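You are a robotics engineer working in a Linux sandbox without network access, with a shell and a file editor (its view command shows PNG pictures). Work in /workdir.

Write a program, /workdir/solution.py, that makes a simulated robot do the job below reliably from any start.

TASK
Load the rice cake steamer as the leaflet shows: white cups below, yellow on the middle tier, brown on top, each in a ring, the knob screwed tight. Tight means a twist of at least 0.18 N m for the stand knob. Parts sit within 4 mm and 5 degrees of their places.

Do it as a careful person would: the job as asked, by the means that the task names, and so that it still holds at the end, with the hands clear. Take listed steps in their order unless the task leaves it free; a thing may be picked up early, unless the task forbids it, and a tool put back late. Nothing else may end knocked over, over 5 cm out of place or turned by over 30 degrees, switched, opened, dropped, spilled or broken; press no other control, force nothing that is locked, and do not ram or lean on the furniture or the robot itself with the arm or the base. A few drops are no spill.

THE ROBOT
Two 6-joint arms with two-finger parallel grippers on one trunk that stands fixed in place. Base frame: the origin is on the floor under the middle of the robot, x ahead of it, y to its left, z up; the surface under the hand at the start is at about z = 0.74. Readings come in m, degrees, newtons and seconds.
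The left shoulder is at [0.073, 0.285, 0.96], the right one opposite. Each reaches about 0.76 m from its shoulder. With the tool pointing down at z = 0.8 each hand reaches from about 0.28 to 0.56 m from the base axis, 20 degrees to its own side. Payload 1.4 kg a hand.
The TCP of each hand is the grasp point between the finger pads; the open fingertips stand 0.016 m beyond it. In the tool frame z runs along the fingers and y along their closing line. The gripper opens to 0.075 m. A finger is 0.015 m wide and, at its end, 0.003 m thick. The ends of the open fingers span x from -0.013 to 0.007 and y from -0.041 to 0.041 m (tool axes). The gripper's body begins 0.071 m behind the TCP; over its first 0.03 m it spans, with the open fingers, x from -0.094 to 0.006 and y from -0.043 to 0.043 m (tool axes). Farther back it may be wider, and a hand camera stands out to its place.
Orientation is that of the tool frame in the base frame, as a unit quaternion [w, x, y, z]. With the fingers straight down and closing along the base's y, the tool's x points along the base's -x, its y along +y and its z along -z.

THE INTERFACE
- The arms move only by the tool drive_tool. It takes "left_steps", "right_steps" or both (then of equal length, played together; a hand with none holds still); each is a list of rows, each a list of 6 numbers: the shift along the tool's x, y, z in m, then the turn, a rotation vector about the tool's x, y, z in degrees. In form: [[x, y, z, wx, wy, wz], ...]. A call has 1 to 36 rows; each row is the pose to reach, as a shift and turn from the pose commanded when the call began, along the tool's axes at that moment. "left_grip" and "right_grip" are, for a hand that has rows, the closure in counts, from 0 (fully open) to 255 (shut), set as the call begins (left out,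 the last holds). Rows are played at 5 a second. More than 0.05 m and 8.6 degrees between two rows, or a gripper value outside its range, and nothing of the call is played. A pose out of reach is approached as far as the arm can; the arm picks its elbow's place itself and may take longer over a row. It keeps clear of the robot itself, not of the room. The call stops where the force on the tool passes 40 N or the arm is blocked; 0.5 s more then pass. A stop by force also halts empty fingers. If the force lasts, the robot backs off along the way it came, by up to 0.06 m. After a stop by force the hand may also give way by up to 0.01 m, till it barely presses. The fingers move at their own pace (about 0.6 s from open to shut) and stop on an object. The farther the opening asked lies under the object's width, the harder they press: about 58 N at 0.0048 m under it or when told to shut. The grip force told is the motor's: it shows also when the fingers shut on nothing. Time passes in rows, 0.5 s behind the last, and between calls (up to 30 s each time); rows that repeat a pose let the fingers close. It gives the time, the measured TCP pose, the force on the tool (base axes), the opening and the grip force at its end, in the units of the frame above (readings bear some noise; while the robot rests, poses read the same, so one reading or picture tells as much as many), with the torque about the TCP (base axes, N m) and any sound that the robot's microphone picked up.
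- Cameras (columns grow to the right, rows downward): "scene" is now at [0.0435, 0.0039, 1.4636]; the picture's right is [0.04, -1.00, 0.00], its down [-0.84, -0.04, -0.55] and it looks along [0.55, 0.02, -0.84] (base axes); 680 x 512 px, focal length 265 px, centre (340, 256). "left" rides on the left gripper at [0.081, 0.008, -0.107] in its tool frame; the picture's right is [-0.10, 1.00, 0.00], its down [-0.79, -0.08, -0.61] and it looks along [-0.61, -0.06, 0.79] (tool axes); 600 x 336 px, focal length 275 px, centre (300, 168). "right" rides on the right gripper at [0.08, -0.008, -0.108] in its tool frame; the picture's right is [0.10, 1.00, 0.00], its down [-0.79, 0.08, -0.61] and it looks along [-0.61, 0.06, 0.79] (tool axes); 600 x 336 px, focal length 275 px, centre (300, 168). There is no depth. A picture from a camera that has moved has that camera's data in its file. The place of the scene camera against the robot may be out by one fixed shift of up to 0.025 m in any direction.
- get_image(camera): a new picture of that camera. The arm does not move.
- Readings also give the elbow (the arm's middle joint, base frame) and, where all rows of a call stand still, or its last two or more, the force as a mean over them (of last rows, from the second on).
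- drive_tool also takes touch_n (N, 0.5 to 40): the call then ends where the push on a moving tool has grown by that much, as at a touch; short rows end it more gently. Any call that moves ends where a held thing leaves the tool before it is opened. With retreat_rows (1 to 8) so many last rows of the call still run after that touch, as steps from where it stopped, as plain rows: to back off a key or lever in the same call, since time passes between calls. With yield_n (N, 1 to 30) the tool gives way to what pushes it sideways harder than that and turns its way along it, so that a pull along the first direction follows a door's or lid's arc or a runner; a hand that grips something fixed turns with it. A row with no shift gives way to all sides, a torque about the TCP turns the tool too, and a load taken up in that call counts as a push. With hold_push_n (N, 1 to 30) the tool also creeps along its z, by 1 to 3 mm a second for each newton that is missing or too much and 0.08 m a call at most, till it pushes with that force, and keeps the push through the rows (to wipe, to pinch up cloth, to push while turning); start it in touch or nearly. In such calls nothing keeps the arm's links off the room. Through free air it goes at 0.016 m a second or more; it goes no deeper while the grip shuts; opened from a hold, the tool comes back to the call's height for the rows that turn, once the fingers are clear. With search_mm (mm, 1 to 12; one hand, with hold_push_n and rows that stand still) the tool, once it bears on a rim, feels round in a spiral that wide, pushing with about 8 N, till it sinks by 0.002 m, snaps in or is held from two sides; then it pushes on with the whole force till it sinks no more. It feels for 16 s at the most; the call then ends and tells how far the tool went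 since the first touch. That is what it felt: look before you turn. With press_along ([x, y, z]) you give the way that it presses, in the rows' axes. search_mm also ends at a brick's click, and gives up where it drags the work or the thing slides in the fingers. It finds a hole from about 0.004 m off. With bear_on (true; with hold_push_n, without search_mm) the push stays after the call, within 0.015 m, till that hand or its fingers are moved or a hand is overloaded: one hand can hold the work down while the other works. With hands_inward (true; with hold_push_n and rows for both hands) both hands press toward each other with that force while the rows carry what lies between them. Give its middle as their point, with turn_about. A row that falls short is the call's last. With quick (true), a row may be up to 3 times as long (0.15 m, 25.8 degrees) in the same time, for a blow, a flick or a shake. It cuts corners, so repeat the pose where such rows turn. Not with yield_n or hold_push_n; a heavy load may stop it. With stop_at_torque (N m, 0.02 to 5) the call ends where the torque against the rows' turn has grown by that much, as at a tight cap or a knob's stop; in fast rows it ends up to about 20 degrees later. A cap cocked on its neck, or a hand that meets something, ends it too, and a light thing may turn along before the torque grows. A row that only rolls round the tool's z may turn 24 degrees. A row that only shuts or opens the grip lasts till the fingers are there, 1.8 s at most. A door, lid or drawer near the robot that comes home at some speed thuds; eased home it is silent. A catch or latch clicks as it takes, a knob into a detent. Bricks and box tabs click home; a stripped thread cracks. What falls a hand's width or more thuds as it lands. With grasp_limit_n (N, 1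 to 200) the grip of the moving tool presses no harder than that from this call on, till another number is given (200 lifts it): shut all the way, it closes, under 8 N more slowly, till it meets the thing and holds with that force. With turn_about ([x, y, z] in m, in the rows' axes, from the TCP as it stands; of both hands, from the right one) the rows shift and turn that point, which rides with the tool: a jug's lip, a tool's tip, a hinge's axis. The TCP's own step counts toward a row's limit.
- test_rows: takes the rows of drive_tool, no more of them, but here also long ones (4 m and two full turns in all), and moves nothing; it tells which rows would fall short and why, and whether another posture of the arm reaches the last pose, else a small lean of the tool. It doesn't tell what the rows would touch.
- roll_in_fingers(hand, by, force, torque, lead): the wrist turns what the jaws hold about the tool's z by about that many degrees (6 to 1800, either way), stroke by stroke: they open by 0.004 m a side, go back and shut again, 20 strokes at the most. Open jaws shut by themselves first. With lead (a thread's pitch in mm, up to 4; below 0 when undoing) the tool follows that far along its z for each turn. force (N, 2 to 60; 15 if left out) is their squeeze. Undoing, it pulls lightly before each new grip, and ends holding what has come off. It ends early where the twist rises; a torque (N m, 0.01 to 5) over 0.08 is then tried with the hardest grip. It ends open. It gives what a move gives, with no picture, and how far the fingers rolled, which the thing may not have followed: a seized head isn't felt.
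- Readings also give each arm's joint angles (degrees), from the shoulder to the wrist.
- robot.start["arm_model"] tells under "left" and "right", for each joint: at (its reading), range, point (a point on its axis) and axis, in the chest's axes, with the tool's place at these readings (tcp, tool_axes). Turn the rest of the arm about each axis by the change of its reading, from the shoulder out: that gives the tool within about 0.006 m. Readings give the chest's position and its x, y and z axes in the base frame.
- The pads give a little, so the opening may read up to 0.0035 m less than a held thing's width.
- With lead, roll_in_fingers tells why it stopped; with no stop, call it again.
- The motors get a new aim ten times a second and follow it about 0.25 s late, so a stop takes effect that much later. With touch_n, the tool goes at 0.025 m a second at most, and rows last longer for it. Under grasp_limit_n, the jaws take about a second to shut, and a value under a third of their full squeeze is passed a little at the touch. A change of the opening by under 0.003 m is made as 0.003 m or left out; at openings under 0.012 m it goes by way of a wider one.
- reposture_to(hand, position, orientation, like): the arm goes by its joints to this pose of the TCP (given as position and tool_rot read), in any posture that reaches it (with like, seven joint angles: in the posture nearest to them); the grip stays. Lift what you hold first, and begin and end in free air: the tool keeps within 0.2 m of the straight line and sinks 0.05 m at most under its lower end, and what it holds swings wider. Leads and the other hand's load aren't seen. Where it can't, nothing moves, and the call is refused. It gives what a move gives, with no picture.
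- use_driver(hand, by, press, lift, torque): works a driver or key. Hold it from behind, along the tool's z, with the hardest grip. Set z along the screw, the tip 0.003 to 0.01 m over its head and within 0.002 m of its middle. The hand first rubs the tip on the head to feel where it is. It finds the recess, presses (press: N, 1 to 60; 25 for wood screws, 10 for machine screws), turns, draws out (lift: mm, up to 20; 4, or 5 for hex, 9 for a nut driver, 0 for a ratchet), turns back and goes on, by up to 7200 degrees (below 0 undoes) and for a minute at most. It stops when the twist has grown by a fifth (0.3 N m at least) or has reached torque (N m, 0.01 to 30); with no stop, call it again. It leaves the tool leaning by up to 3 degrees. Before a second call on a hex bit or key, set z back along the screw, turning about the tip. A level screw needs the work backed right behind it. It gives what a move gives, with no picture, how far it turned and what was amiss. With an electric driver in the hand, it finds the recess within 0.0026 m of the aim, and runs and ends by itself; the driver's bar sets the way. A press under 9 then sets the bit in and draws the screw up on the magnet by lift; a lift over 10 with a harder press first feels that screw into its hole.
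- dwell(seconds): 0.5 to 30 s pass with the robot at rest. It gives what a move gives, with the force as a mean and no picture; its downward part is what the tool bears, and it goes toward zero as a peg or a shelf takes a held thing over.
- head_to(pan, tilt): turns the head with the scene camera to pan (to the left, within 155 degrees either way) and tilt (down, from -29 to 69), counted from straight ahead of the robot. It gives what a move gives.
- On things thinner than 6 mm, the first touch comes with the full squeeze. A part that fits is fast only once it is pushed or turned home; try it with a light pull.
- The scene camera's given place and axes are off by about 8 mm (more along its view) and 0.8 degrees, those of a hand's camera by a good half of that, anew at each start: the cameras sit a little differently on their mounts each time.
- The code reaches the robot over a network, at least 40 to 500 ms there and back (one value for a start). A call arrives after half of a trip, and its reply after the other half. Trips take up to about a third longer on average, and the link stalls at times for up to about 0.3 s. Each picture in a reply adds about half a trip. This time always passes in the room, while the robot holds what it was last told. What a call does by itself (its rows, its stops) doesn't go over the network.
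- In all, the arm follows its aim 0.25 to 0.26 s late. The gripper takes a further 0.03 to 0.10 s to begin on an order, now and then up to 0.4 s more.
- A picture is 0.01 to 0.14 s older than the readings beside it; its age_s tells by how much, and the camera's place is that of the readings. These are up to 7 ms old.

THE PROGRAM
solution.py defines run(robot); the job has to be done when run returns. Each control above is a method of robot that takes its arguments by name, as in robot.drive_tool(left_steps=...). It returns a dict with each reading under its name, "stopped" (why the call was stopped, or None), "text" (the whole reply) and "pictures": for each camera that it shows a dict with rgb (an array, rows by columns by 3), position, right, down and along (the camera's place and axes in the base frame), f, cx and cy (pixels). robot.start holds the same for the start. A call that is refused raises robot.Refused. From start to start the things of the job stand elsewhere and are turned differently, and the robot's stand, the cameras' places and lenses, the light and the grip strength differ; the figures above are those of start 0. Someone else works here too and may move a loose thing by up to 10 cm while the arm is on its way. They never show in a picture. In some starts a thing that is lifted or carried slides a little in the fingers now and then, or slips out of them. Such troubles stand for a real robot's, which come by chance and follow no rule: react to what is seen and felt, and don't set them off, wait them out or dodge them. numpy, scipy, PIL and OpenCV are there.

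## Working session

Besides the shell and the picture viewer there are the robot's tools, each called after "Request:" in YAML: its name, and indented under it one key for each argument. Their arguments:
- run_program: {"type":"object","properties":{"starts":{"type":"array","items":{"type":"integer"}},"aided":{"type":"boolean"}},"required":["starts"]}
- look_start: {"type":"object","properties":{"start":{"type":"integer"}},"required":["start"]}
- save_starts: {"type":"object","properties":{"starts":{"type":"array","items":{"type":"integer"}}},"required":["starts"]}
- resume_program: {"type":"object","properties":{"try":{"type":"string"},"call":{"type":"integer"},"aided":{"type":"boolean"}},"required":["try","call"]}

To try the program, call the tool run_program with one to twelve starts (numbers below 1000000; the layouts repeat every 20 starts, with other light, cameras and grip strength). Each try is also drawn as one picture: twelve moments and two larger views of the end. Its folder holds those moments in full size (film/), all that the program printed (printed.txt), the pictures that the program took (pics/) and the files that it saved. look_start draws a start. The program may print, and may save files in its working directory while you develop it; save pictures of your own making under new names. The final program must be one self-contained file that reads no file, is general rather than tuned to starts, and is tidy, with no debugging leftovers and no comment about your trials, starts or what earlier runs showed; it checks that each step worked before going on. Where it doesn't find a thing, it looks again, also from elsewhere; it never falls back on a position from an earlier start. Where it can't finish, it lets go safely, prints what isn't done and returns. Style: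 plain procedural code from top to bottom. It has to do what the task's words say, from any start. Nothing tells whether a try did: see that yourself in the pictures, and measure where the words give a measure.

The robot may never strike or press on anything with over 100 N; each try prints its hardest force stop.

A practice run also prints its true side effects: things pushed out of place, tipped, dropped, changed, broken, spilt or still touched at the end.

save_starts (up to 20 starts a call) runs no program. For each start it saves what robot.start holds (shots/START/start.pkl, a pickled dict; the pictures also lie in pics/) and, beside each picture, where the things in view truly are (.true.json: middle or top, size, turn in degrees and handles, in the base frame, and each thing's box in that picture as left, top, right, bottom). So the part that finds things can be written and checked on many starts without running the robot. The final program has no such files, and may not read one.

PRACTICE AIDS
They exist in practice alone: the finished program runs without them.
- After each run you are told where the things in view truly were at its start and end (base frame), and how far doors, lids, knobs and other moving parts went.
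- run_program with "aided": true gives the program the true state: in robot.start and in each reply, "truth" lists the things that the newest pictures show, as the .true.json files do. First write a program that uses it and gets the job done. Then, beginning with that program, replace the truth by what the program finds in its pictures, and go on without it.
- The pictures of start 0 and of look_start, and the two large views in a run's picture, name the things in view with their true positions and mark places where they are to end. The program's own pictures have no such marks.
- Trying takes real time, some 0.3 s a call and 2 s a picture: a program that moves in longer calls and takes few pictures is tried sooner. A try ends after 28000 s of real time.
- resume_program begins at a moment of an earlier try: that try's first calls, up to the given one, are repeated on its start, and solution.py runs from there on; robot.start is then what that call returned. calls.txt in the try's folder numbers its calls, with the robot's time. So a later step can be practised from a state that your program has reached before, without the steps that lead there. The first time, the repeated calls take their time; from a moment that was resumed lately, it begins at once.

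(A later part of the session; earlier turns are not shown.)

```bash
cd /workdir; cat parts/70_cups.py
```

```text
# ---------------------------------------------------------------- taking and leaving

def grip_on(arm, z):
    """The point on the pads' middle line that is at the height z."""
    p, R = true_place(arm)
    return GRIP_POINT + UP * (z - (p + R @ GRIP_POINT)[2]) / R[2, 2]


def held_place(arm):
    p, R = true_place(arm)
    return p + R @ arm["held"]["p"], R @ arm["held"]["R"]


def hold(arm, thing):
    """Note how a thing lies in the hand."""
    p, R = true_place(arm)
    arm["held"] = dict(thing, p=R.T @ (thing["p"] - p), R=R.T @ thing["R"])


def holding(job, arm):
    """Whether the fingers still hold their thing; if it is gone, the table has to be surveyed again."""
    if arm["held"] is not None and abs(arm["opening"] - WIDTHS[arm["held"]["kind"]]) > 0.005:
        job["things"].append(dict(arm["held"], p=np.r_[held_place(arm)[0][:2], MAT_Z + HEIGHTS[arm["held"]["kind"]]], R=np.eye(3), lost=True))
        arm["held"], job["stale"] = None, True
    return arm["held"] is not None


def rise(job, arm, height=HOVER):
    """Go straight up, as far as the arm reaches."""
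    poses = [raised(true_pose(arm), height * share) for share in (1, 0.8, 0.6, 0.4)]
    return straight(job, arm, next((pose for pose in poses if joint_room(arm, pose) > 0), poses[-1]))


def let_go(job, arm, opening):
    arm["held"] = None
    drive(job, arm, [slack(arm)] * 4, opening=opening)


def grip(job, arm, force):
    """Shut the fingers till they press on something."""
    for _ in range(3):
        drive(job, arm, [arm["aim"]] * 2, opening=0, grasp_limit_n=force)
        if arm["reply"][arm["hand"] + "_finger_force"] > 0.5 * min(force, 30):
            break


def shut_on(job, arm, thing):
    """Shut the fingers on a thing and lift it; where they miss, open them and draw back."""
    before = arm["opening"]
    drive(job, arm, [slack(arm)])
    grip(job, arm, GRIP_FORCES[thing["kind"]])
    hold(arm, thing)
    forget(job, thing)
    if holding(job, arm):
        arm["held"]["p"][1] -= grip_place(arm["held"])[1]
    else:
        let_go(job, arm, before)
    rise(job, arm)
    return holding(job, arm)


def see_again(view, thing, spread, tilt=4, least=FAIR):
    """Correct a thing's pose by a close picture. False if it is not there."""
    if thing["kind"] == "tier":
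        seen = find_plate(view, thing["p"], thing["R"], 3 * spread, spread, tilt)
    else:
        seen = fit_outline(view, thing["kind"], thing["p"], thing["R"], [spread, spread, min(spread, 0.003 + tilt / 4000)], tilt)
    if seen is None or seen.get("mark", 1) < least:
        return False
    thing.update(p=seen["p"], R=seen["R"])
    return True


def find_again(job, view, thing, spread):
    """Correct a thing's pose by a close picture; where it is not there, the table has to be surveyed again."""
    colour = thing.get("colour")
    if see_again(view, thing, spread):
        if colour is None or not shows_batter(view, thing["p"], thing["R"]) or batter_colour(view, thing) in (None, colour):
            return True
    job["stale"] = thing["lost"] = True
    if colour is not None:
        notice_stray(job, view)
    return False


def close_in(job, arm, thing, angles):
    """Bring the open fingers round a thing, looking at it from above and once more from between them."""
    opening = OPENINGS[thing["kind"]]
    if not travel(job, arm, raised(pose_at(grip_place(thing), angles), HOVER), opening=opening):
        return False
    view = look(job, arm)
    job["stale"] |= notice(job, view)
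    if not find_again(job, view, thing, 0.007):
        return False
    for _ in range(3):
        pose = pose_at(grip_place(thing), angles)
        if rate_poses(job, arm, pose[None], opening, thing)[0] < 0:
            break
        if flat_distance(true_pose(arm), pose) > 0.008:
            straight(job, arm, raised(pose, 0.03))
        if not straight(job, arm, pose) or not find_again(job, look(job, arm), thing, 0.004):
            break
        place = grip_place(thing)
        if abs(grip_on(arm, place[2])[2]) < 0.006 and trim(job, arm, grip_on(arm, place[2]), place, 0.002):
            return True
        rise(job, arm, 0.025)
    rise(job, arm)
    return False


def take(job, arm, thing, angles):
    """Pick a thing up, and note the pose where that fails."""
    pose = pose_at(grip_place(thing), angles)
    if close_in(job, arm, thing, angles) and shut_on(job, arm, thing):
        return True
    job["failures"].append((arm["hand"], pose))
    return False


def see_held(arm, view):
    """Correct how a thing lies in the hand, in which it may have slid."""
    p, R = held_place(arm)
    thing = dict(arm["held"], p=p, R=R)
    seen = see_again(view, thing, 0.003, 6, FAINT) or see_again(view, thing, 0.007, 15, FAINT)
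    hold(arm, thing)
    return seen


def upright_pose(job, arm, point, target, angles, opening):
    """The pose that puts a point of the held thing at a target, with that thing as upright as the arm can hold it."""
    R = axes_of(np.r_[0, 0, 0, angles])
    correction = -to_rotvec(axes_along(R @ arm["held"]["R"][:, 2]))
    poses = np.array([pose_at(target, pose_of(target, from_rotvec(share * correction) @ R)[3:], point) for share in (1, 0.75, 0.5, 0.25, 0)])
    marks = rate_poses(job, arm, poses, opening, lift=0.02)
    return poses[np.argmax(marks >= min(0.25, marks.max()))]


def foot_of(arm):
    """The middle of the held thing's underside, in tool axes."""
    return arm["held"]["p"] - HEIGHTS[arm["held"]["kind"]] * arm["held"]["R"][:, 2]


def set_down(job, arm, spot, angles):
    """Stand the held thing on the mat, or lay it there if it leans too far."""
    held, foot, height = arm["held"], foot_of(arm), HEIGHTS[arm["held"]["kind"]]
    pose = upright_pose(job, arm, foot, spot, angles, OPENINGS[held["kind"]])
    R = axes_of(pose) @ held["R"]
    slope = np.sin(np.radians(lean(R)))
    edge = max((PLATE_R if held["kind"] == "tier" else FOOT_R) * slope, CUP_R * slope - height * R[2, 2])
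    if not travel(job, arm, raised(pose, HOVER + edge / 2)) or not straight(job, arm, raised(pose, edge + 0.006)) or not holding(job, arm):
        job["failures"].append((arm["hand"], pose))
        return
    place = np.r_[sink(job, arm, foot, spot[2] + edge)[:2], spot[2]]
    let_go(job, arm, OPENINGS[held["kind"]])
    job["things"].append(dict(held, p=place + UP * height, R=turn(2, bearing(R[:, 0])), lost=lean(R) > FALLEN))
    job["stale"] |= lean(R) > FALLEN
    rise(job, arm)


def put_aside(job, arm):
    """Stand whatever the hand holds on a clear place near by, as upright as the arm can."""
    for _ in range(3):
        if not holding(job, arm):
            return
        kind, here, options = arm["held"]["kind"], true_pose(arm), []
        for spot in free_spots(job, here, PLATE_R if kind == "tier" else CUP_R, 100):
            poses, marks = grip_table(job, arm, standing_grip(kind, spot), OPENINGS[kind])
            leans = np.degrees(np.arccos(np.clip(axes_of(poses)[..., 2, :] @ arm["held"]["R"][:, 2], -1, 1)))
            worth = np.where(marks > 0.05, np.minimum(marks, 0.5) - leans / 50 - abs(wrap(poses[..., 3] - here[3])) / 2000, -np.inf)
            options.append((worth.max() - spot_cost(job, spot, here), spot, poses.reshape(-1, 6)[worth.argmax(), 3:]))
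        worth, spot, angles = max(options, key=lambda option: option[0], default=(-np.inf, None, None))
        if worth > -np.inf:
            set_down(job, arm, spot, angles)


def best_hand(job, thing):
    """The arm that can best grip a thing however it lies, with the angles and their mark."""
    return max(((arm, *any_grip(job, arm, thing)) for arm in job["arms"].values()), key=lambda option: option[2])


def stand_up(job, thing):
    """Stand a leaning or fallen thing upright on the mat, or first move a cup that is in the way. False if neither can be done."""
    mover, (arm, angles, mark) = thing, best_hand(job, thing)
    neighbours = [cup for cup in loose(job, "cup") if cup is not thing and flat_distance(cup["p"], thing["p"]) < 0.13]
    for cup in neighbours if mark < 0.08 else []:
        freed, move = best_hand(dict(job, things=[other for other in job["things"] if other is not cup]), thing)[2], best_hand(job, cup)
        if min(freed - 0.05, move[2]) > mark:
            mover, (arm, angles), mark = cup, move[:2], min(freed - 0.05, move[2])
    if mark > 0 and take(job, arm, mover, angles):
        see_held(arm, look(job, arm))
        job["clutter"] = [(*thing["p"][:2], 0.09, TABLE_Z)] * (mover is not thing)
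        put_aside(job, arm)
        job["clutter"] = []
    return mark > 0


def fetch(job, kind, colour, seats):
    """Take a cup or the knob for one of the seats, by way of a stop on the mat where need be.

    Gives the arm that holds it, the seat's name and the angles to leave it, or None.
    """
    idle = 0
    for _ in range(12):
        if job["stale"]:
            survey(job)
        things = loose(job, kind, colour)
        if any(stand_up(job, thing) for thing in things if is_fallen(thing)):
            continue
        plan = plan_move(job, [thing for thing in things if lean(thing["R"]) < LEANING], seats(job))
        if plan is None:
            if not any(stand_up(job, thing) for thing in things if not is_fallen(thing)):
                job["stale"], idle = True, idle + 1
            if idle == 3:
                return None
            continue
        arm, thing, first, last, name, place = plan
        if take(job, arm, thing, first):
            if name is not None:
                return arm, name, last
            set_down(job, arm, place, last)
            put_aside(job, arm)
    return None


# ---------------------------------------------------------------- the cups

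def free_rings(job):
    return {ring: ring_place(job, ring) for ring in range(4) if ring not in job["filled"]}


def put_in_ring(job, arm, ring, angles):
    """Lower the held cup into a ring and let it go."""
    if not travel(job, arm, raised(pose_at(ring_place(job, ring), angles, foot_of(arm)), 0.038)):
        return False
    for _ in range(3):
        view, expected = look(job, arm), ring_place(job, ring)
        if not holding(job, arm) or not see_held(arm, view):
            return False
        if not see_top(job, view):
            find_stand(job, arm)
            return False
        foot, seat = foot_of(arm), ring_place(job, ring)
        pose = upright_pose(job, arm, foot, seat, angles, 0.06)
        if flat_distance(seat, expected) > 0.01 or lean(axes_of(pose) @ arm["held"]["R"]) > 11:
            return False
        straight(job, arm, swung_up(arm, pose, 0.014), stride=0.007)
        if point_slopes(arm, foot, arm["q"])[0][2] > seat[2] + 0.007 and trim(job, arm, foot, seat + UP * 0.0035, 0.001, True):
            end = sink(job, arm, foot, seat[2])
            if holding(job, arm) and flat_distance(end, seat) < 0.0035 and end[2] < seat[2] + 0.008:
                let_go(job, arm, 0.062)
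                job["filled"].append(ring)
                rise(job, arm)
                return True
        rise(job, arm, 0.025)
    return False


def other_ring(job, arm):
    """The best free ring for the held cup at the hand's tilt, with the angles to leave it there, or None."""
    tilt = abs(TILTS - true_pose(arm)[4]).argmin()
    grips = {ring: best_grips(job, arm, seat + UP * CUP_H, "cup", lift=0.035) for ring, seat in free_rings(job).items()}
    ring = max(grips, key=lambda ring: grips[ring][1][tilt])
    return (ring, grips[ring][0][tilt, 3:]) if grips[ring][1][tilt] > 0.3 else None


def check_ring(job, view, ring):
    """Whether a picture shows a cup flat in this ring; None where it cannot tell. A perched cup counts as loose again."""
    rim = ring_place(job, ring) + UP * CUP_H
    cup = fit_outline(view, "cup", rim + UP * 0.001, np.eye(3), 0.003, 8)
    if cup["mark"] < FAIR or facing(view, rim, UP) > 0.87:
        return None
    if lean(cup["R"]) < 4.5 and flat_distance(cup["p"], rim) < 0.005:
        return True
    job["filled"].remove(ring)
    job["things"].append(dict(cup, colour=COLOURS[job["level"]]))
    return False


def confirm_rings(job, rings, view=None):
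    """Look at these rings, from one side after the other, till it is clear for each whether its cup sits in it."""
    for heading in (0, 50, -50, 90, -90):
        if rings and view is None:
            view = look_at(job, np.mean([ring_place(job, ring) for ring in rings], 0) + UP * CUP_H, 0.2, heading, 15)
        if view is not None:
            see_top(job, view)
            rings, view = [ring for ring in rings if check_ring(job, view, ring) is None], None
    if rings:
        job.update(filled=[ring for ring in job["filled"] if ring not in rings], stale=True)


def fill_rings(job):
    """Put the four cups of this level's colour into its rings, and look over them all at the end."""
    for _ in range(14):
        fetched = fetch(job, "cup", COLOURS[job["level"]], free_rings)
        if fetched is None:
            return False
        arm, ring, angles = fetched
        if not put_in_ring(job, arm, ring, angles) and holding(job, arm):
            job["failures"].append((arm["hand"], pose_at(ring_place(job, ring) + UP * CUP_H, angles)))
            ring, angles = other_ring(job, arm) or (None, None)
            if ring is not None:
                put_in_ring(job, arm, ring, angles)
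        if ring in job["filled"]:
            confirm_rings(job, [ring], look(job, arm))
        put_aside(job, arm)
        if len(job["filled"]) == 4:
            confirm_rings(job, list(job["filled"]))
        if len(job["filled"]) == 4:
            return True
    return False
```

```bash
cd /workdir; cat parts/75_tiers.py parts/80_knob.py parts/90_run.py; cat dev/wrap.py dev/spy1.py dev/spy2.py dev/cap.py dev/u2.py dev/tr.py
```

```text
# ---------------------------------------------------------------- the tiers

def post_tip(job):
    return np.r_[job["top"]["p"][:2], POST_TOP]


def askew(job, R):
    """By how much a tier's rings are turned against those of the top plate."""
    return wrap(bearing((job["top"]["R"].T @ R)[:, 0]), 90)


def plan_tier(job):
    """(arm, tier, angles to take it, angles to leave it), with its rings over those below where that can be done."""
    seat, options = job["top"]["p"] + UP * (TIER_PITCH + GRIP_HEIGHTS["tier"]), []
    for arm in job["arms"].values():
        leaves, leave_marks = grip_table(job, arm, seat, 0.04, lift=POST_TOP + 0.058 - seat[2])
        for tier in loose(job, "tier"):
            takes, take_marks = grip_table(job, arm, grip_place(tier), OPENINGS["tier"], tier)
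            turned = wrap(askew(job, tier["R"]) + leaves[0, None, :, 3] - takes[0, :, None, 3], 90)
            marks = np.minimum(take_marks[:, :, None], leave_marks[:, None, :]) * np.where(abs(turned) <= 3.75, 1, 0.2)
            tilt, first, last = np.unravel_index(marks.argmax(), marks.shape)
            options.append((marks.max(), (arm, tier, takes[tilt, first, 3:], leaves[tilt, last, 3:])))
    mark, plan = max(options, key=lambda option: option[0], default=(0, None))
    return plan if mark > 0 else None


def feel_for_post(job, arm, angles, depth):
    """Lower the held tier or knob onto the post's tip, place after place, till the tip is in its bore."""
    kind, tip = arm["held"]["kind"], post_tip(job)
    if not travel(job, arm, raised(pose_at(tip, angles, foot_of(arm)), 0.022)):
        return False
    for offset in np.vstack([np.zeros((2, 3)), circle(0.0027, 0, 6)]):
        view = look(job, arm)
        if not holding(job, arm) or not see_held(arm, view):
            return False
        if kind == "tier":
            angles = angles - [np.clip(askew(job, axes_of(np.r_[tip, angles]) @ arm["held"]["R"]), -6, 6), 0, 0]
        elif not see_top(job, view) or flat_distance(post_tip(job), tip) > 0.01:
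            return False
        foot, tip = foot_of(arm), post_tip(job)
        pose = upright_pose(job, arm, foot, tip + offset, angles, 0.04)
        if lean(axes_of(pose) @ arm["held"]["R"]) > 5:
            return False
        straight(job, arm, swung_up(arm, pose, 0.009), stride=0.006)
        if trim(job, arm, foot, tip + offset, 0.0008, True):
            sink(job, arm, foot, tip[2] - depth)
            if holding(job, arm) and see_held(arm, look(job, arm)):
                p, R = held_place(arm)
                if p[2] - HEIGHTS[kind] < tip[2] - 0.6 * depth and lean(R) < 6:
                    return True
        straight(job, arm, raised(pose, 0.018))
    return False


def put_on_post(job, arm, angles, depth):
    """Bring the held tier or knob onto the post, looking for the stand again where that fails."""
    relative = angles[0] - bearing(job["top"]["p"] - SHOULDER[arm["hand"]])
    for _ in range(3):
        if feel_for_post(job, arm, angles, depth):
            return True
        if not holding(job, arm) or not find_stand(job, arm) or not holding(job, arm):
            break
        angles = np.r_[bearing(job["top"]["p"] - SHOULDER[arm["hand"]]) + relative, angles[1:]]
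    put_aside(job, arm)
    return False


def slide_down(job, arm):
    """Lower the held tier along the post till it rests on the sleeve below, let it go and look at it."""
    seat, foot = job["top"]["p"] + UP * SLEEVE_H, foot_of(arm)
    angles = upright_pose(job, arm, foot, seat, true_pose(arm)[3:], 0.04)[3:]
    for z in np.linspace(POST_TOP - 0.01, seat[2], 4)[1:]:
        straight(job, arm, pose_at(np.r_[seat[:2], z], angles, foot), stride=0.006)
    sink(job, arm, foot, seat[2] - 0.002)
    yaw = bearing(held_place(arm)[1][:, 0])
    let_go(job, arm, OPENINGS["tier"])
    job.update(top={"p": job["top"]["p"] + UP * TIER_PITCH, "R": turn(2, yaw)}, level=job["level"] + 1, filled=[])
    rise(job, arm)
    return see_top(job, look(job, arm)) or find_stand(job, arm)


def add_tier(job):
    """Put a tier on the post, over the cups that are there."""
    for _ in range(8):
        if job["stale"]:
            survey(job)
        plan = plan_tier(job)
        if plan is None:
            job["stale"] = True
            continue
        arm, tier, first, last = plan
        if take(job, arm, tier, first) and put_on_post(job, arm, last, 0.009):
            return slide_down(job, arm)
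    return False


# ---------------------------------------------------------------- the knob

def knob_grip(job, turned):
    """Where the knob is gripped on the post after it has been turned by some angle."""
    foot = max(POST_TOP - KNOB_LEAD_IN - THREAD_PITCH * turned / 360, job["top"]["p"][2] + SLEEVE_H)
    return standing_grip("knob", np.r_[job["top"]["p"][:2], foot])


def plan_stroke(job, arm):
    """The hand's angles at the start and at the end of the best clockwise stroke, or None."""
    poses, marks = grip_table(job, arm, knob_grip(job, 0), OPENINGS["knob"], lift=0.008)
    strokes = []
    for row, fit in zip(poses, (marks > 0.4) & (abs(HEADINGS) <= 70)):
        labels, count = ndimage.label(fit)
        strokes += [row[labels == label][[-1, 0], 3:] for label in range(1, count + 1)]
    strokes = [(first, last) for first, last in strokes if first[0] - last[0] > 40]
    return max(strokes, key=lambda stroke: stroke[0][0] - stroke[1][0] - abs(stroke[0][1] - 12), default=None)


def swing(job, arm, point, angles, step=7.0, **options):
    """Turn the hand about its grip point, which is to stay at a given point, to these angles."""
    start = true_pose(arm)[3:]
    end = np.r_[start[0] + wrap(angles[0] - start[0]), angles[1:]]
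    path = pose_at(point, eased(start, end, int(np.linalg.norm(end - start) / step + 2.5)))
    return follow(job, arm, joints_for(arm, path), **options)


def press(job, arm, force):
    """Change smoothly to pressing the held knob down with this force."""
    before, arm["held"]["press"] = arm["aim"], force
    drive(job, arm, list(np.linspace(before, slack(arm), 5)) + [slack(arm)])


def tighten(job, arm, first, last):
    """Bear down on the knob so that the stand cannot spin, and turn it in small steps. Gives the twist reached."""
    press(job, arm, TWIST_PRESS)
    p, R = true_place(arm)
    point, twists = np.r_[job["top"]["p"][:2], (p + R @ GRIP_POINT)[2]], [0, 0]
    for heading in np.arange(first[0] - 4, max(last[0], first[0] - 42), -3.0):
        swing(job, arm, point, np.r_[heading, first[1:]])
        twists.append(arm["reply"][arm["hand"] + "_torque"][2])
        if min(twists[-2:]) > TWIST_AIM:
            break
    press(job, arm, 0)
    return np.median(twists[-3:])


def screw_down(job, arm):
    """Turn the knob on the post, stroke by stroke, till it is tight. Gives the twist reached."""
    stroke, turned, twist, snug = plan_stroke(job, arm), 0.0, 0.0, False
    for _ in range(0 if stroke is None else 130):
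        let_go(job, arm, OPENINGS["knob"])
        if not arm["aim_known"]:
            reset_aim(job, arm)
        point = knob_grip(job, turned)
        swing(job, arm, point, stroke[0])
        drive(job, arm, [slack(arm)])
        grip(job, arm, 200)
        if abs(arm["opening"] - WIDTHS["knob"]) > 0.004:
            break
        hold(arm, {"kind": "knob", "p": point - UP * GRIP_HEIGHTS["knob"], "R": np.eye(3), "press": 4})
        if snug:
            twist = tighten(job, arm, *stroke)
            snug = twist > TWIST_ENOUGH / 2
        else:
            snug = not swing(job, arm, point, stroke[1], 6.0, stop_at_torque=0.15)
        turned += wrap(stroke[0][0] - true_pose(arm)[3])
        if twist > TWIST_ENOUGH or turned > 3600:
            break
    let_go(job, arm, OPENINGS["knob"])
    if stroke is not None:
        swing(job, arm, knob_grip(job, turned), (stroke[0] + stroke[1]) / 2)
    job["clutter"] = [(*job["top"]["p"][:2], KNOB_R, knob_grip(job, turned)[2] - GRIP_HEIGHTS["knob"])]
    rise(job, arm)
    return twist


def knob_is_home(job):
    """Whether a close picture shows the knob upright and down on the top sleeve."""
    for heading in (0, 50, -50):
        view = look_at(job, post_tip(job), 0.17, heading, 20)
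        if view is not None and see_top(job, view):
            top = job["top"]["p"] + UP * (SLEEVE_H + KNOB_H)
            knob = fit_outline(view, "knob", top + UP * 0.002, np.eye(3), [0.001, 0.001, 0.004], 3)
            if knob["mark"] > FAIR and np.linalg.norm(knob["p"] - top) < 0.004:
                return True
    return False


def fit_knob(job):
    """Put the knob on the post and screw it tight."""
    for _ in range(5):
        fetched = fetch(job, "knob", None, lambda job: {"post": post_tip(job)})
        if fetched is None:
            return False
        arm, _, angles = fetched
        if put_on_post(job, arm, angles, 0.007):
            return screw_down(job, arm) > TWIST_ENOUGH and knob_is_home(job)
    return False


# ---------------------------------------------------------------- the job

def new_job(robot):
    return {"robot": robot, "arms": {hand: new_arm(robot.start, hand) for hand in HANDS}, "head_error": np.zeros(6),
            "top": {"p": np.array([2.0, 0.0, MAT_Z]), "R": np.eye(3)}, "level": 0, "filled": [], "things": [],
            "stale": True, "surveys": 0, "failures": [], "clutter": [(0.4, 0.0, 1.0, 0.93)], "back": np.full(len(GRID_Y), 0.6),
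            "front": (1, 0.2), "wall": -0.62, "doubt": 0.035}


def find_steamer(job):
    """Find the stand and the tiers, with the head turned another way at each attempt."""
    for pan, tilt in ((15, 58), (8, 55), (22, 60), (15, 52)):
        take_readings(job, job["robot"].head_to(pan=pan, tilt=tilt))
        if calibrate(job):
            return True
    return False


def run(robot):
    job = new_job(robot)
    steps = [("finding the stand and the tiers", find_steamer), ("the white cups", fill_rings),
             ("the middle tier", add_tier), ("the yellow cups", fill_rings),
             ("the top tier", add_tier), ("the brown cups", fill_rings), ("the knob", fit_knob)]
    try:
        while steps and steps[0][1](job):
            steps.pop(0)
    except robot.Refused as refusal:
        print("The robot refused a move:", refusal)
    for arm in job["arms"].values():
        put_aside(job, arm)
        park(job, arm)
    print("Not done: " + ", ".join(name for name, _ in steps) if steps else "The steamer is loaded and its knob is tight.")

# ======================= development wrapper =======================
import pickle as _pk, time as _tm, types as _ty, traceback as _tb
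_LOG=[]
_print=print
_DBG=open('debug.txt','w')
def print(*a):
    _print(*a,file=_DBG,flush=True)
    if not str(a[0]).startswith(' '): _print(*a)
_main=run
def _spy(name,show):
    f=globals()[name]
    def g(*a,**k):
        t=_tm.process_time();r=f(*a,**k);s=show(a,k,r)
        if s is not None: print('  [%d] %s %s (%.1fs)'%(len(_LOG),name,s,_tm.process_time()-t))
        return r
    globals()[name]=g
def _state(job):
    d={k:v for k,v in job.items() if k not in('robot','mat')}
    d['arms']={h:{k:v for k,v in a.items() if k!='reply'} for h,a in job['arms'].items()}
    return _pk.dumps(d)
_JOB=[]
_nj=new_job
def new_job(robot):
    _JOB.append(_nj(robot));return _JOB[-1]
def _proxy(robot):
    P=_ty.SimpleNamespace(start=robot.start,Refused=robot.Refused)
    def mk(n):
        def f(**k):
            r=getattr(robot,n)(**k)
            _LOG.append((n,k,r,_state(_JOB[-1]) if _JOB and n=='get_image' else None))
            if n!='get_image':
                x=[l for l in r['text'].split('\n') if not l.startswith(('left_','right_','time_s','chest','head pan')) and 'joints allow' not in l]
                if x or r['stopped']: print('  [%d] %s'%(len(_LOG),n),r['stopped'],x)
            return r
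        return f
    for n in ('drive_tool','get_image','reposture_to','head_to','dwell','test_rows','roll_in_fingers'): setattr(P,n,mk(n))
    return P
np.set_printoptions(precision=4,suppress=True,linewidth=170)
def run(robot):
    try: (globals().get('dev_main') or _main)(_proxy(robot))
    except Exception: print(_tb.format_exc()[-900:])
    finally: _pk.dump(dict(start=robot.start,log=_LOG,end=_state(_JOB[-1]) if _JOB else None,mat=_JOB[-1].get('mat') if _JOB else None),open('log.pkl','wb'))
def _save(job,name='state.pkl'):
    d={k:v for k,v in job.items() if k!='robot'}
    d['arms']={h:dict(a,reply={k:v for k,v in a['reply'].items() if k!='pictures'}) for h,a in job['arms'].items()}
    _pk.dump(d,open('state_%d.pkl'%len(_LOG),'wb'));print('saved at call',len(_LOG))
def _restore(robot,path):
    job=_pk.load(open(path,'rb'));job['robot']=robot;_JOB.append(job);return job
_spy('adjust',lambda a,k,r:'n=%d max=%.1f med=%.1f'%(len(r),r.max(),np.median(r)))
_spy('travel',lambda a,k,r:None if r else 'FAILED %s'%a[2])
def _mm(x): return (np.asarray(x)*1000).round(1)
_spy('survey',lambda a,k,r:'%s n=%d missing %s'%(r,len(a[0]['things']),missing(a[0])))
_spy('plan_move',lambda a,k,r:'%s'%(r and '%s %s %s take %s leave %s ring %s'%(r[0]['hand'],r[1].get('colour') or 'knob',r[1]['p'].round(3),r[2][:2].round(),r[3][:2].round(),r[4])))
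_spy('plan_tier',lambda a,k,r:'%s'%(r and '%s %s take %s leave %s'%(r[0]['hand'],r[1]['p'].round(3),r[2][:2].round(),r[3][:2].round())))
for _n in ('plan_stroke','tighten','screw_down','knob_is_home','find_stand','feel_for_post','slide_down','fill_rings','calibrate'): _spy(_n,lambda a,k,r:'%s'%(r,))
def _wrapn(name,before,show):
    f=globals()[name]
    def g(*a,**k):
        b=before(*a,**k);r=f(*a,**k);s=show(b,a,r)
        if s is not None: print('  [%d] %s %s'%(len(_LOG),name,s))
        return r
    globals()[name]=g
_wrapn('trim',lambda job,arm,p,t,tol,s=False:(len(_LOG),landing(arm,p,arm['q'],t[2] if s else None)-t,point_slopes(arm,p,arm['q'])[0][2]-t[2]),
       lambda b,a,r:'%s n=%d from %s z %.1f to %s'%(r,len(_LOG)-b[0],_mm(b[1][:2]),1000*b[2],_mm(landing(a[1],a[2],a[1]['q'],a[3][2] if len(a)>5 else None)-a[3])[:2]))
_wrapn('sink',lambda job,arm,p,z,*a:(len(_LOG),landing(arm,p,arm['q'],z)),lambda b,a,r:'n=%d off %s'%(len(_LOG)-b[0],_mm(r-b[1])))
_wrapn('see_top',lambda job,*a:dict(job['top']),lambda b,a,r:'%s %s %.1f'%(r,_mm(a[0]['top']['p']-b['p']),bearing((b['R'].T@a[0]['top']['R'])[:,0])))
_FIT=[]
_spy('fit_outline',lambda a,k,r:_FIT.append(r))
_spy('find_plate',lambda a,k,r:_FIT.append(dict(r,mark=r['holes']) if r else dict(p=a[1],R=np.eye(3),mark=0)))
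_wrapn('see_again',lambda v,t,*s,**k:t['p'].copy(),lambda b,a,r:'%s %s %.2f %s lean %.1f'%('held' if len(a)>3 else '',r,_FIT[-1]['mark'],_mm(_FIT[-1]['p']-b),lean(_FIT[-1]['R'])))
_spy('straight',lambda a,k,r:None if r and np.linalg.norm(true_pose(a[1])[:3]-a[2][:3])<0.006 else '%s off %s room %.1f'%(r,_mm(true_pose(a[1])[:3]-a[2][:3]),joint_room(a[1],true_pose(a[1]))))
_spy('check_ring',lambda a,k,r:'%s %.2f %s lean %.1f'%(r,_FIT[-1]['mark'],_mm(_FIT[-1]['p']-ring_place(a[0],a[2])-UP*CUP_H),lean(_FIT[-1]['R'])))
for _n in ('take','put_in_ring'): _spy(_n,lambda a,k,r:None if r else 'FAILED')
_spy('notice',lambda a,k,r:'fresh %s missing %s'%([(t.get('colour'),t['p'].round(3)[:2]) for t in a[0]['things'][-1:]],missing(a[0])) if r else None)
_spy('find_fallen',lambda a,k,r:r and '%.2f %s dir %.0f lean %.0f'%(r['mark'],middle_of(r).round(3),bearing(r['R'][:,2]),lean(r['R'])))
_spy('any_grip',lambda a,k,r:'%s %s lean %.0f -> %s %.2f'%(a[1]['hand'],a[2]['p'].round(3),lean(a[2]['R']),r[0].round(),r[1]))
_wrapn('set_down',lambda job,arm,spot,ang:lean(axes_of(np.r_[0,0,0,ang])@arm['held']['R']),lambda b,a,r:'%s %s lean %.0f'%(a[2].round(3),a[3].round(),b))
_CAP=2600
_tr0=take_readings
def take_readings(job,reply):
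    _tr0(job,reply)
    if reply['time_s']>_CAP: raise SystemError('time cap')
def _stepsave(name):
    f=globals()[name]
    def g(job):
        print(' STEP %s t=%.0f call %d'%(name,job['arms']['left']['reply']['time_s'],len(_LOG)))
        _pk.dump({**{k:v for k,v in job.items() if k!='robot'},'arms':{h:dict(a,reply={k:v for k,v in a['reply'].items() if k!='pictures'}) for h,a in job['arms'].items()}},open('state_%d.pkl'%len(_LOG),'wb'))
        return f(job)
    globals()[name]=g
for _n in ('fill_rings','add_tier','fit_knob'): _stepsave(_n)
import sys,pickle,glob,json,cv2,numpy as np
sys.path.insert(0,'/workdir/dev')
from mont import mont
from sol import *
np.set_printoptions(precision=4,suppress=True,linewidth=170)
def load(run):
    f=sorted(glob.glob(f'/workdir/runs/{run}*/log.pkl'))[0]
    return pickle.load(open(f,'rb'))
def entry_view(L,i):
    """calibrated view and job state of log entry i (0-based)"""
    n,k,r,st=L['log'][i];job=pickle.loads(st);job.setdefault("front",(1,GRID_X[(L["mat"]>0).any(1).argmax()]));job.setdefault("failures",[]);job['mat']=L['mat'];cam=k['camera']
    v=make_view(r['pictures'][cam])
    if cam=='scene':
        return dict(v,p=v['p']+job['head_error'][:3],R=from_rotvec(job['head_error'][3:])@v['R']),job
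    arm=job['arms'][cam];arm['errors']=np.r_[arm['errors'],np.zeros(13)][:13];v['q']=arm['q'];p,R=true_place(arm)
    return dict(v,p=p+R@arm['mount'][0],R=R@arm['mount'][1]),job
def bgr(v): return np.clip(v['rgb'],0,255).astype(np.uint8)[...,::-1].copy()
def images(L,cam=None): return [i for i,e in enumerate(L['log']) if e[0]=='get_image' and (cam is None or e[1]['camera']==cam or (cam=='hand' and e[1]['camera']!='scene'))]
# tr.py run from to : per call, what moved
from u2 import *
L=load(sys.argv[1]);last={}
for i,(n,k,r,st) in enumerate(L['log']):
    T={(t['name'],tuple(t['centre']),t.get('tilt',0)) for t in r.get('truth',[])}
    new=[t for t in T if t not in last and not any(t[0]==u[0] and np.linalg.norm(np.subtract(t[1],u[1]))<0.0018 and abs(t[2]-u[2])<2 for u in last)]
    last=dict.fromkeys([u for u in last if not any(u[0]==t[0] and np.linalg.norm(np.subtract(t[1],u[1]))<0.02 for t in new)]+new)
    if int(sys.argv[2])<=i+1<=int(sys.argv[3]) and n!='dwell' and (new or len(sys.argv)>4):
        h='left' if 'left_steps' in k or k.get('hand')=='left' else 'right'
        print(i+1,n[:5],h[0],len(k.get(h+'_steps',[])),r.get('time_s'),r.get(h+'_position'),r.get(h+'_opening'),r.get(h+'_finger_force'),[(t[0].replace(' batter cup',''),t[1],t[2]) for t in new],[l for l in r['text'].split('\n') if 'heard' in l or 'stopped' in l][:1])
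```

```bash
cd /workdir; grep -v 'trim True\|sink\|straight True' runs/035_start115/debug.txt | awk -F'[][]' '$2>=560 && $2<=1140' | cut -c1-200 | head -220
```

```text
  [565] set_down [ 0.408 -0.024  0.75 ] [38. 35.  0.] lean 2
  [565] plan_move left brown [ 0.405 -0.028  0.778] take [-66.   5.] leave [-32.   5.] ring 1 (0.1s)
  [570] see_again  True 0.81 [ 0.  -0.1 -0.1] lean 0.1
  [573] see_again  True 0.76 [-0.4 -0.3 -0.6] lean 0.5
  [580] see_again held True 0.65 [ 0.6 -0.7 -3.1] lean 0.9
  [580] see_top True [-0.2 -0.2 -0.4] 0.2
  [587] see_top True [0.4 0.3 0.1] -0.2
  [587] check_ring True 0.64 [ 0.4  0.5 -5.2] lean 2.4 (0.1s)
  [590] see_top True [-0.7 -0.4  0.6] -0.1
  [590] check_ring True 0.56 [-1.1  0.2 -1.1] lean 1.5 (0.1s)
  [590] check_ring True 0.72 [-0.8  1.7  0.1] lean 1.1 (0.0s)
  [590] check_ring True 0.72 [-0.5 -0.1 -0.8] lean 1.8 (0.0s)
  [590] check_ring False 0.48 [-1.6  1.4  0.1] lean 5.2 (0.0s)
  [590] plan_move left brown [0.443 0.127 0.883] take [-24.   5.] leave [-32.   5.] ring 1 (0.1s)
  [593] see_again  True 0.63 [-1.   0.2  0.9] lean 4.3
  [597] see_again  True 0.62 [ 1.  -0.5 -2.6] lean 2.1
  [603] see_again held True 0.62 [ 1.1 -1.1 -2. ] lean 1.3
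  [603] see_top True [ 0.4 -0.3 -0.6] 0.0
  [612] see_top True [ 0.   0.8 -0.1] 0.2
  [612] check_ring True 0.62 [-2.5  1.6  0.1] lean 3.2 (0.1s)
  [615] see_top True [-0.3 -0.2  0.1] -0.1
  [615] check_ring True 0.59 [-2.6  1.2  0.3] lean 0.8 (0.1s)
  [615] check_ring True 0.71 [-0.7  1.5  0.1] lean 1.5 (0.0s)
  [615] check_ring True 0.74 [-1.  -0.1 -0.3] lean 1.4 (0.0s)
  [615] check_ring False 0.51 [-2.2  1.1  0.8] lean 6.4 (0.0s)
  [615] plan_move left brown [0.442 0.127 0.883] take [-24.   5.] leave [-32.   5.] ring 1 (0.1s)
  [618] see_again  True 0.62 [-0.8  0.1  0.2] lean 4.7
  [621] see_again  True 0.61 [ 1.7 -0.7 -2.7] lean 1.5
  [629] see_again held True 0.60 [ 0.8 -0.9 -1.4] lean 0.6
  [629] see_top True [ 0.1 -0.9 -0.3] -0.0
  [637] see_top True [0.4 0.9 0.2] 0.0
  [637] check_ring True 0.64 [-0.6 -0.5 -4.8] lean 1.3 (0.1s)
  [640] see_top True [-0.5 -0.1  0.3] 0.0
  [640] check_ring True 0.58 [-1.9  0.4 -1. ] lean 2.0 (0.1s)
  [640] check_ring True 0.73 [-1.1  1.9  0.6] lean 0.8 (0.0s)
  [640] check_ring True 0.69 [-1.4 -0.1 -0.1] lean 0.8 (0.0s)
  [640] check_ring False 0.48 [-2.5  0.4  0.9] lean 5.9 (0.0s)
  [640] plan_move left brown [0.442 0.126 0.884] take [-25.   5.] leave [-9.  5.] ring 1 (0.1s)
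  [643] see_again  True 0.63 [-1.  -0.   0.1] lean 4.0
  [646] see_again  True 0.61 [ 2.4  0.1 -3.1] lean 1.6
  [653] see_again held True 0.60 [ 0.7 -0.3 -0.8] lean 1.9
  [653] see_top True [ 0.5  0.  -0.1] 0.1
  [662] see_top True [-0.2 -1.1 -0.3] -0.4
  [662] check_ring True 0.64 [-0.4  1.9 -2.6] lean 1.6 (0.1s)
  [665] see_top True [-0.5  0.4  0.6] 0.0
  [665] check_ring True 0.57 [-0.7  0.3 -1.5] lean 1.8 (0.1s)
  [665] check_ring True 0.66 [-0.7  1.7  0.1] lean 1.0 (0.0s)
  [665] check_ring True 0.71 [-0.4 -0.1 -1. ] lean 1.7 (0.0s)
  [665] check_ring False 0.48 [-1.3  1.7  0.6] lean 6.2 (0.0s)
  [665] plan_move left brown [0.443 0.127 0.884] take [-24.   5.] leave [-39.   5.] ring 1 (0.1s)
  [668] see_again  True 0.60 [-1.   0.5 -0.3] lean 4.3
  [671] see_again  True 0.60 [ 2.4 -0.4 -2.9] lean 0.9
  [678] see_again held True 0.62 [ 0.4 -0.8 -1. ] lean 0.8
  [678] see_top True [ 0.7  0.3 -0.5] 0.0
  [685] see_top True [-0.   0.1  0.1] 0.0
  [685] check_ring True 0.63 [-0.6  0.4 -3.8] lean 2.2 (0.1s)
  [688] see_top True [-0.2  0.1  0.3] 0.0
  [688] check_ring True 0.58 [-0.2  0.4 -2.7] lean 2.1 (0.1s)
  [688] check_ring True 0.72 [-1.1  2.   0.5] lean 0.7 (0.0s)
  [688] check_ring True 0.69 [-0.8 -0.1 -0.7] lean 1.1 (0.0s)
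  [688] check_ring False 0.48 [-1.7  1.3  0.5] lean 5.8 (0.1s)
  [688] plan_move left brown [0.443 0.127 0.884] take [-24.   5.] leave [-32.   5.] ring 1 (0.1s)
  [691] see_again  True 0.62 [-1.   0.3  0.2] lean 4.2
  [694] see_again  True 0.62 [ 2.4 -0.9 -3.6] lean 1.0
  [701] see_again held True 0.63 [ 0.1 -0.5 -0.4] lean 1.9
  [701] see_top True [ 0.2 -0.4 -0.1] 0.0
  [710] see_top True [ 0.5  0.6 -0.1] 0.0
  [710] check_ring True 0.63 [-0.9  0.2 -3.7] lean 0.2 (0.1s)
  [713] see_top True [-0.8 -0.2  0.2] 0.0
  [713] check_ring True 0.56 [-1.1  0.2 -1. ] lean 1.5 (0.1s)
  [713] check_ring True 0.71 [-0.7  1.6  0.1] lean 1.8 (0.1s)
  [713] check_ring True 0.72 [-1.5  0.1  0. ] lean 0.9 (0.1s)
  [713] check_ring False 0.50 [-2.1  0.6  0.8] lean 6.6 (0.1s)
  [713] plan_move left brown [0.442 0.126 0.884] take [-24.   5.] leave [-32.   5.] ring 1 (0.1s)
  [716] see_again  True 0.60 [-1.2  0.  -0.1] lean 5.3
  [719] see_again  True 0.60 [ 1.4 -0.  -2. ] lean 2.8
  [725] see_again held True 0.62 [ 1.  -0.9 -1.5] lean 0.1
  [725] see_top True [ 0.5 -0.1 -0. ] 0.0
  [733] see_top True [ 0.1  0.5 -0.2] 0.0
  [733] check_ring True 0.62 [-1.8  0.6 -2.1] lean 1.5 (0.1s)
  [736] see_top True [-0.3  0.3  0.1] -0.0
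  [736] check_ring True 0.57 [-1.   0.4 -1.1] lean 1.5 (0.1s)
  [736] check_ring True 0.71 [-0.9  2.   0.5] lean 0.9 (0.0s)
  [736] check_ring True 0.68 [-0.5 -0.1 -0.9] lean 1.1 (0.0s)
  [736] check_ring False 0.46 [-2.1  0.9  0.9] lean 7.4 (0.0s)
  [736] plan_move left brown [0.443 0.127 0.884] take [-24.   5.] leave [-24.   5.] ring 1 (0.1s)
  [739] see_again  True 0.60 [-0.2  0.5 -1. ] lean 3.1
  [742] see_again  True 0.63 [ 0.9 -1.  -1.7] lean 1.8
  [749] see_again held True 0.61 [ 0.5 -0.5 -0.8] lean 2.1
  [749] see_top True [ 0.2 -0.4  0. ] 0.1
  [755] see_top True [0.2 0.  0. ] -0.0
  [755] check_ring True 0.63 [-1.9  2.2  0.5] lean 3.4 (0.1s)
  [758] see_top True [-0.9 -0.3  0.1] -0.1
  [758] check_ring True 0.57 [-1.2  0.4 -1. ] lean 1.1 (0.1s)
  [758] check_ring True 0.67 [-0.7  1.6  0.1] lean 1.3 (0.0s)
  [758] check_ring True 0.72 [-1.2 -0.1 -0.3] lean 1.1 (0.0s)
  [758] check_ring False 0.50 [-0.7  1.7  0.5] lean 6.7 (0.0s)
  [758] plan_move left brown [0.444 0.127 0.884] take [-24.   5.] leave [-47.   5.] ring 1 (0.1s)
  [761] see_again  True 0.62 [-0.9  0.1 -0.3] lean 3.3
  [764] see_again  True 0.60 [-0.1 -0.3 -0.3] lean 2.5
  [770] see_again held True 0.57 [ 0.5 -1.4 -1.9] lean 1.6
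  [770] see_top True [ 0.1 -1.  -0.5] -0.2
  [776] see_top True [ 0.6  1.4 -0. ] 0.2
  [776] check_ring True 0.64 [-0.5  0.  -2.7] lean 2.1 (0.1s)
  [779] see_top True [-0.5 -0.5  0.2] -0.0
  [779] check_ring True 0.57 [-0.7 -0.1 -1.5] lean 2.0 (0.1s)
  [779] check_ring True 0.68 [-0.7  1.7  0.1] lean 1.1 (0.0s)
  [779] check_ring True 0.74 [-1.3 -0.1 -0.1] lean 0.9 (0.0s)
  [779] check_ring False 0.52 [-1.9  0.6  0.8] lean 6.2 (0.1s)
  [779] plan_move left brown [0.443 0.126 0.884] take [-24.   5.] leave [-17.   5.] ring 1 (0.1s)
  [782] see_again  True 0.64 [-0.2 -0.3 -1.6] lean 3.2
  [786] see_again  True 0.60 [ 0.7  0.8 -0.4] lean 1.9
  [792] see_again held True 0.62 [ 1.4 -0.6 -1.7] lean 0.7
  [792] see_top True [ 0.2 -0.1 -0.3] 0.1
  [803] see_top True [0.2 0.3 0.1] -0.3
  [803] check_ring True 0.63 [ 0.   1.3 -3.9] lean 1.3 (0.1s)
  [806] see_top True [-0.4 -0.3  0.5] 0.0
  [806] check_ring True 0.59 [-2.7  1.   0.2] lean 0.9 (0.1s)
  [806] check_ring True 0.68 [-0.8  1.6  0.2] lean 1.2 (0.0s)
  [806] check_ring True 0.74 [-0.4 -0.1 -0.9] lean 1.8 (0.0s)
  [806] check_ring False 0.45 [-1.5  1.6  0.6] lean 7.1 (0.0s)
  [806] plan_move left brown [0.443 0.127 0.884] take [-24.   5.] leave [-39.   5.] ring 1 (0.1s)
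  [809] see_again  True 0.61 [-0.   0.6 -1.3] lean 3.5
  [812] see_again  True 0.64 [ 0.4 -0.6 -0.9] lean 2.1
  [818] see_again held True 0.58 [ 0.7 -1.  -1.4] lean 0.3
  [818] see_top True [ 0.2  0.  -0.8] -0.3
  [825] see_top True [0.  0.5 0.1] -0.1
  [825] check_ring True 0.66 [-0.6 -0.4 -4.5] lean 0.4 (0.1s)
  [828] see_top True [ 0.1 -0.3  0.6] -0.1
  [828] check_ring True 0.59 [-2.5  1.  -0. ] lean 0.9 (0.1s)
  [828] check_ring True 0.70 [-0.9  1.8  0.2] lean 0.9 (0.0s)
  [828] check_ring True 0.69 [-0.4 -0.2 -0.9] lean 1.9 (0.0s)
  [828] check_ring True 0.46 [-1.9  0.6  0.3] lean 1.6 (0.0s)
  [828] fill_rings True (23.9s)
  [828] plan_move left knob [0.378 0.184 0.775] take [-35.  30.] leave [-25.  30.] ring post (0.1s)
  [831] see_again  True 0.55 [ 3.5 -2.3 -2.6] lean 1.2
  [834] see_again  True 0.40 [0.7 0.9 0.5] lean 1.4
  [842] see_again held True 0.45 [ 0.4 -0.5 -0. ] lean 1.2
  [842] see_top True [-0.3 -0.7  0.9] 0.0
  [848] see_again held True 0.45 [ 0.6 -0.5 -0.3] lean 0.5
  [852] see_again held True 0.45 [ 0.2 -0.  -0.1] lean 0.9
  [852] see_top True [ 0.2  0.2 -0.3] 0.2
  [859] see_again held True 0.45 [ 0.3 -0.2 -0.1] lean 0.2
  [863] see_again held True 0.45 [0. 0. 0.] lean 0.5
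  [863] see_top True [-0.2  0.5 -0.2] -0.1
  [868] see_again held True 0.45 [ 0.1 -0.1 -0.1] lean 0.5
  [871] see_again held True 0.46 [ 0.1  0.  -0.1] lean 0.2
  [871] see_top True [-0.  -0.1 -0.1] -0.0
  [877] see_again held True 0.44 [ 0.1 -0.1  0. ] lean 0.4
  [881] see_again held True 0.45 [ 0.  -0.1 -0. ] lean 0.6
  [881] see_top True [0.2 0.3 0.3] 0.0
  [888] see_again held True 0.43 [ 0.2 -0.2 -0.1] lean 0.5
  [891] see_again held True 0.46 [-0.3  0.2  0.1] lean 0.2
  [891] see_top True [-0.3 -0.8 -0. ] -0.0
  [898] see_again held True 0.44 [-0.  0.  0.] lean 0.5
  [902] see_again held True 0.42 [-0.2  0.2  0.1] lean 0.2
  [902] see_top True [ 0.5  0.5 -0.2] 0.1
  [911] see_again held True 0.45 [ 0.1 -0.  -0. ] lean 0.3
  [914] see_again held True 0.43 [-0.  -0.1  0. ] lean 0.4
  [914] see_top True [-0.3 -0.1 -0.1] -0.2
  [922] see_again held True 0.43 [ 0.3 -0.1 -0.2] lean 0.3
  [923] feel_for_post False (2.3s)
  [927] see_top True [0.8 1.1 1. ] 0.3
  [927] find_stand True (0.1s)
  [930] see_again held True 0.41 [-0.1  0.1  0.1] lean 0.3
  [930] see_top True [-0.2 -0.5 -0.5] -0.1
  [939] see_again held True 0.44 [-0.1 -0.   0.1] lean 0.5
  [942] see_again held True 0.43 [ 0.  0. -0.] lean 0.5
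  [942] see_top True [-0.2  0.  -0.3] -0.1
  [953] see_again held True 0.44 [-0.1  0.  -0. ] lean 0.3
  [957] see_again held True 0.45 [-0.2  0.2  0.1] lean 0.2
  [957] see_top True [ 0.1 -0.5  0. ] -0.0
  [963] see_again held True 0.43 [ 0.2 -0.1 -0.1] lean 0.1
  [967] see_again held True 0.45 [-0.1  0.1  0. ] lean 0.4
  [967] see_top True [ 0.3  0.3 -0. ] 0.2
  [976] see_again held True 0.40 [-0.2  0.1  0.1] lean 0.6
  [981] see_again held True 0.45 [ 0.4 -0.1 -0.1] lean 0.6
  [981] see_top True [-0.6 -1.   0. ] -0.4
  [987] see_again held True 0.47 [ 0.1 -0.2 -0.1] lean 0.2
  [990] see_again held True 0.46 [-0.   0.1 -0. ] lean 0.5
  [990] see_top True [ 0.5  0.8 -0. ] 0.2
  [997] see_again held True 0.42 [-0.  -0.1  0. ] lean 0.7
  [1000] see_again held True 0.43 [-0.1  0.   0.1] lean 1.0
  [1000] see_top True [-0.1 -0.2 -0.1] 0.1
  [1007] see_again held True 0.47 [ 0.1 -0.1 -0.1] lean 1.0
  [1011] see_again held True 0.47 [-0.   0.1  0.1] lean 0.2
  [1011] see_top True [0.2 0.8 0.1] -0.0
  [1019] see_again held True 0.45 [-0.  -0.1  0. ] lean 1.1
  [1020] feel_for_post False (2.2s)
  [1023] see_top True [ 0.4 -0.1  1.1] 0.1
  [1023] find_stand True (0.1s)
  [1027] see_again held True 0.44 [0.  0.1 0. ] lean 0.4
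  [1027] see_top True [-0.6 -0.9 -0.4] -0.2
  [1034] see_again held True 0.45 [ 0.  -0.1 -0.1] lean 0.5
  [1040] see_again held True 0.47 [ 0.2  0.  -0. ] lean 0.3
  [1040] see_top True [-0.2 -1.2 -0.7] -0.1
  [1050] see_again held True 0.44 [-0.3  0.1  0. ] lean 1.0
  [1053] see_again held True 0.44 [-0.1  0.1  0.1] lean 0.3
  [1053] see_top True [ 0.2  0.6 -0. ] 0.1
  [1061] see_again held True 0.46 [-0.1  0.1  0. ] lean 1.0
  [1065] see_again held True 0.47 [-0.1  0.   0. ] lean 0.3
  [1065] see_top True [-0.4 -0.6  0.1] -0.2
  [1073] see_again held True 0.45 [ 0.3 -0.2 -0.2] lean 0.2
  [1077] see_again held True 0.46 [-0.1  0.1  0.1] lean 0.2
  [1077] see_top True [ 0.1  1.  -0.1] 0.2
  [1087] see_again held True 0.45 [-0.1  0.  -0. ] lean 0.8
  [1091] see_again held True 0.45 [-0.   0.   0.1] lean 0.2
  [1091] see_top True [ 0.5 -0.  -0. ] -0.0
  [1100] see_again held True 0.45 [-0.  0.  0.] lean 0.6
  [1103] see_again held True 0.47 [-0.  0.  0.] lean 0.4
  [1103] see_top True [ 0.1 -0.   0.3] 0.1
  [1109] see_again held True 0.46 [ 0.1 -0.1 -0.1] lean 0.7
  [1113] see_again held True 0.43 [ 0.4 -0.1 -0.1] lean 0.6
  [1113] see_top True [ 0.2 -0.3  0.1] -0.1
  [1123] see_again held True 0.46 [ 0.1  0.1 -0.1] lean 1.6
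  [1124] feel_for_post False (2.2s)
  [1127] see_top True [0.8 2.2 0.8] 0.1
  [1127] find_stand True (0.1s)
  [1132] set_down [0.408 0.216 0.75 ] [-36.  30.   0.] lean 1
  [1132] plan_move left knob [0.401 0.217 0.775] take [24. 15.] leave [-25.  15.] ring post (0.1s)
```

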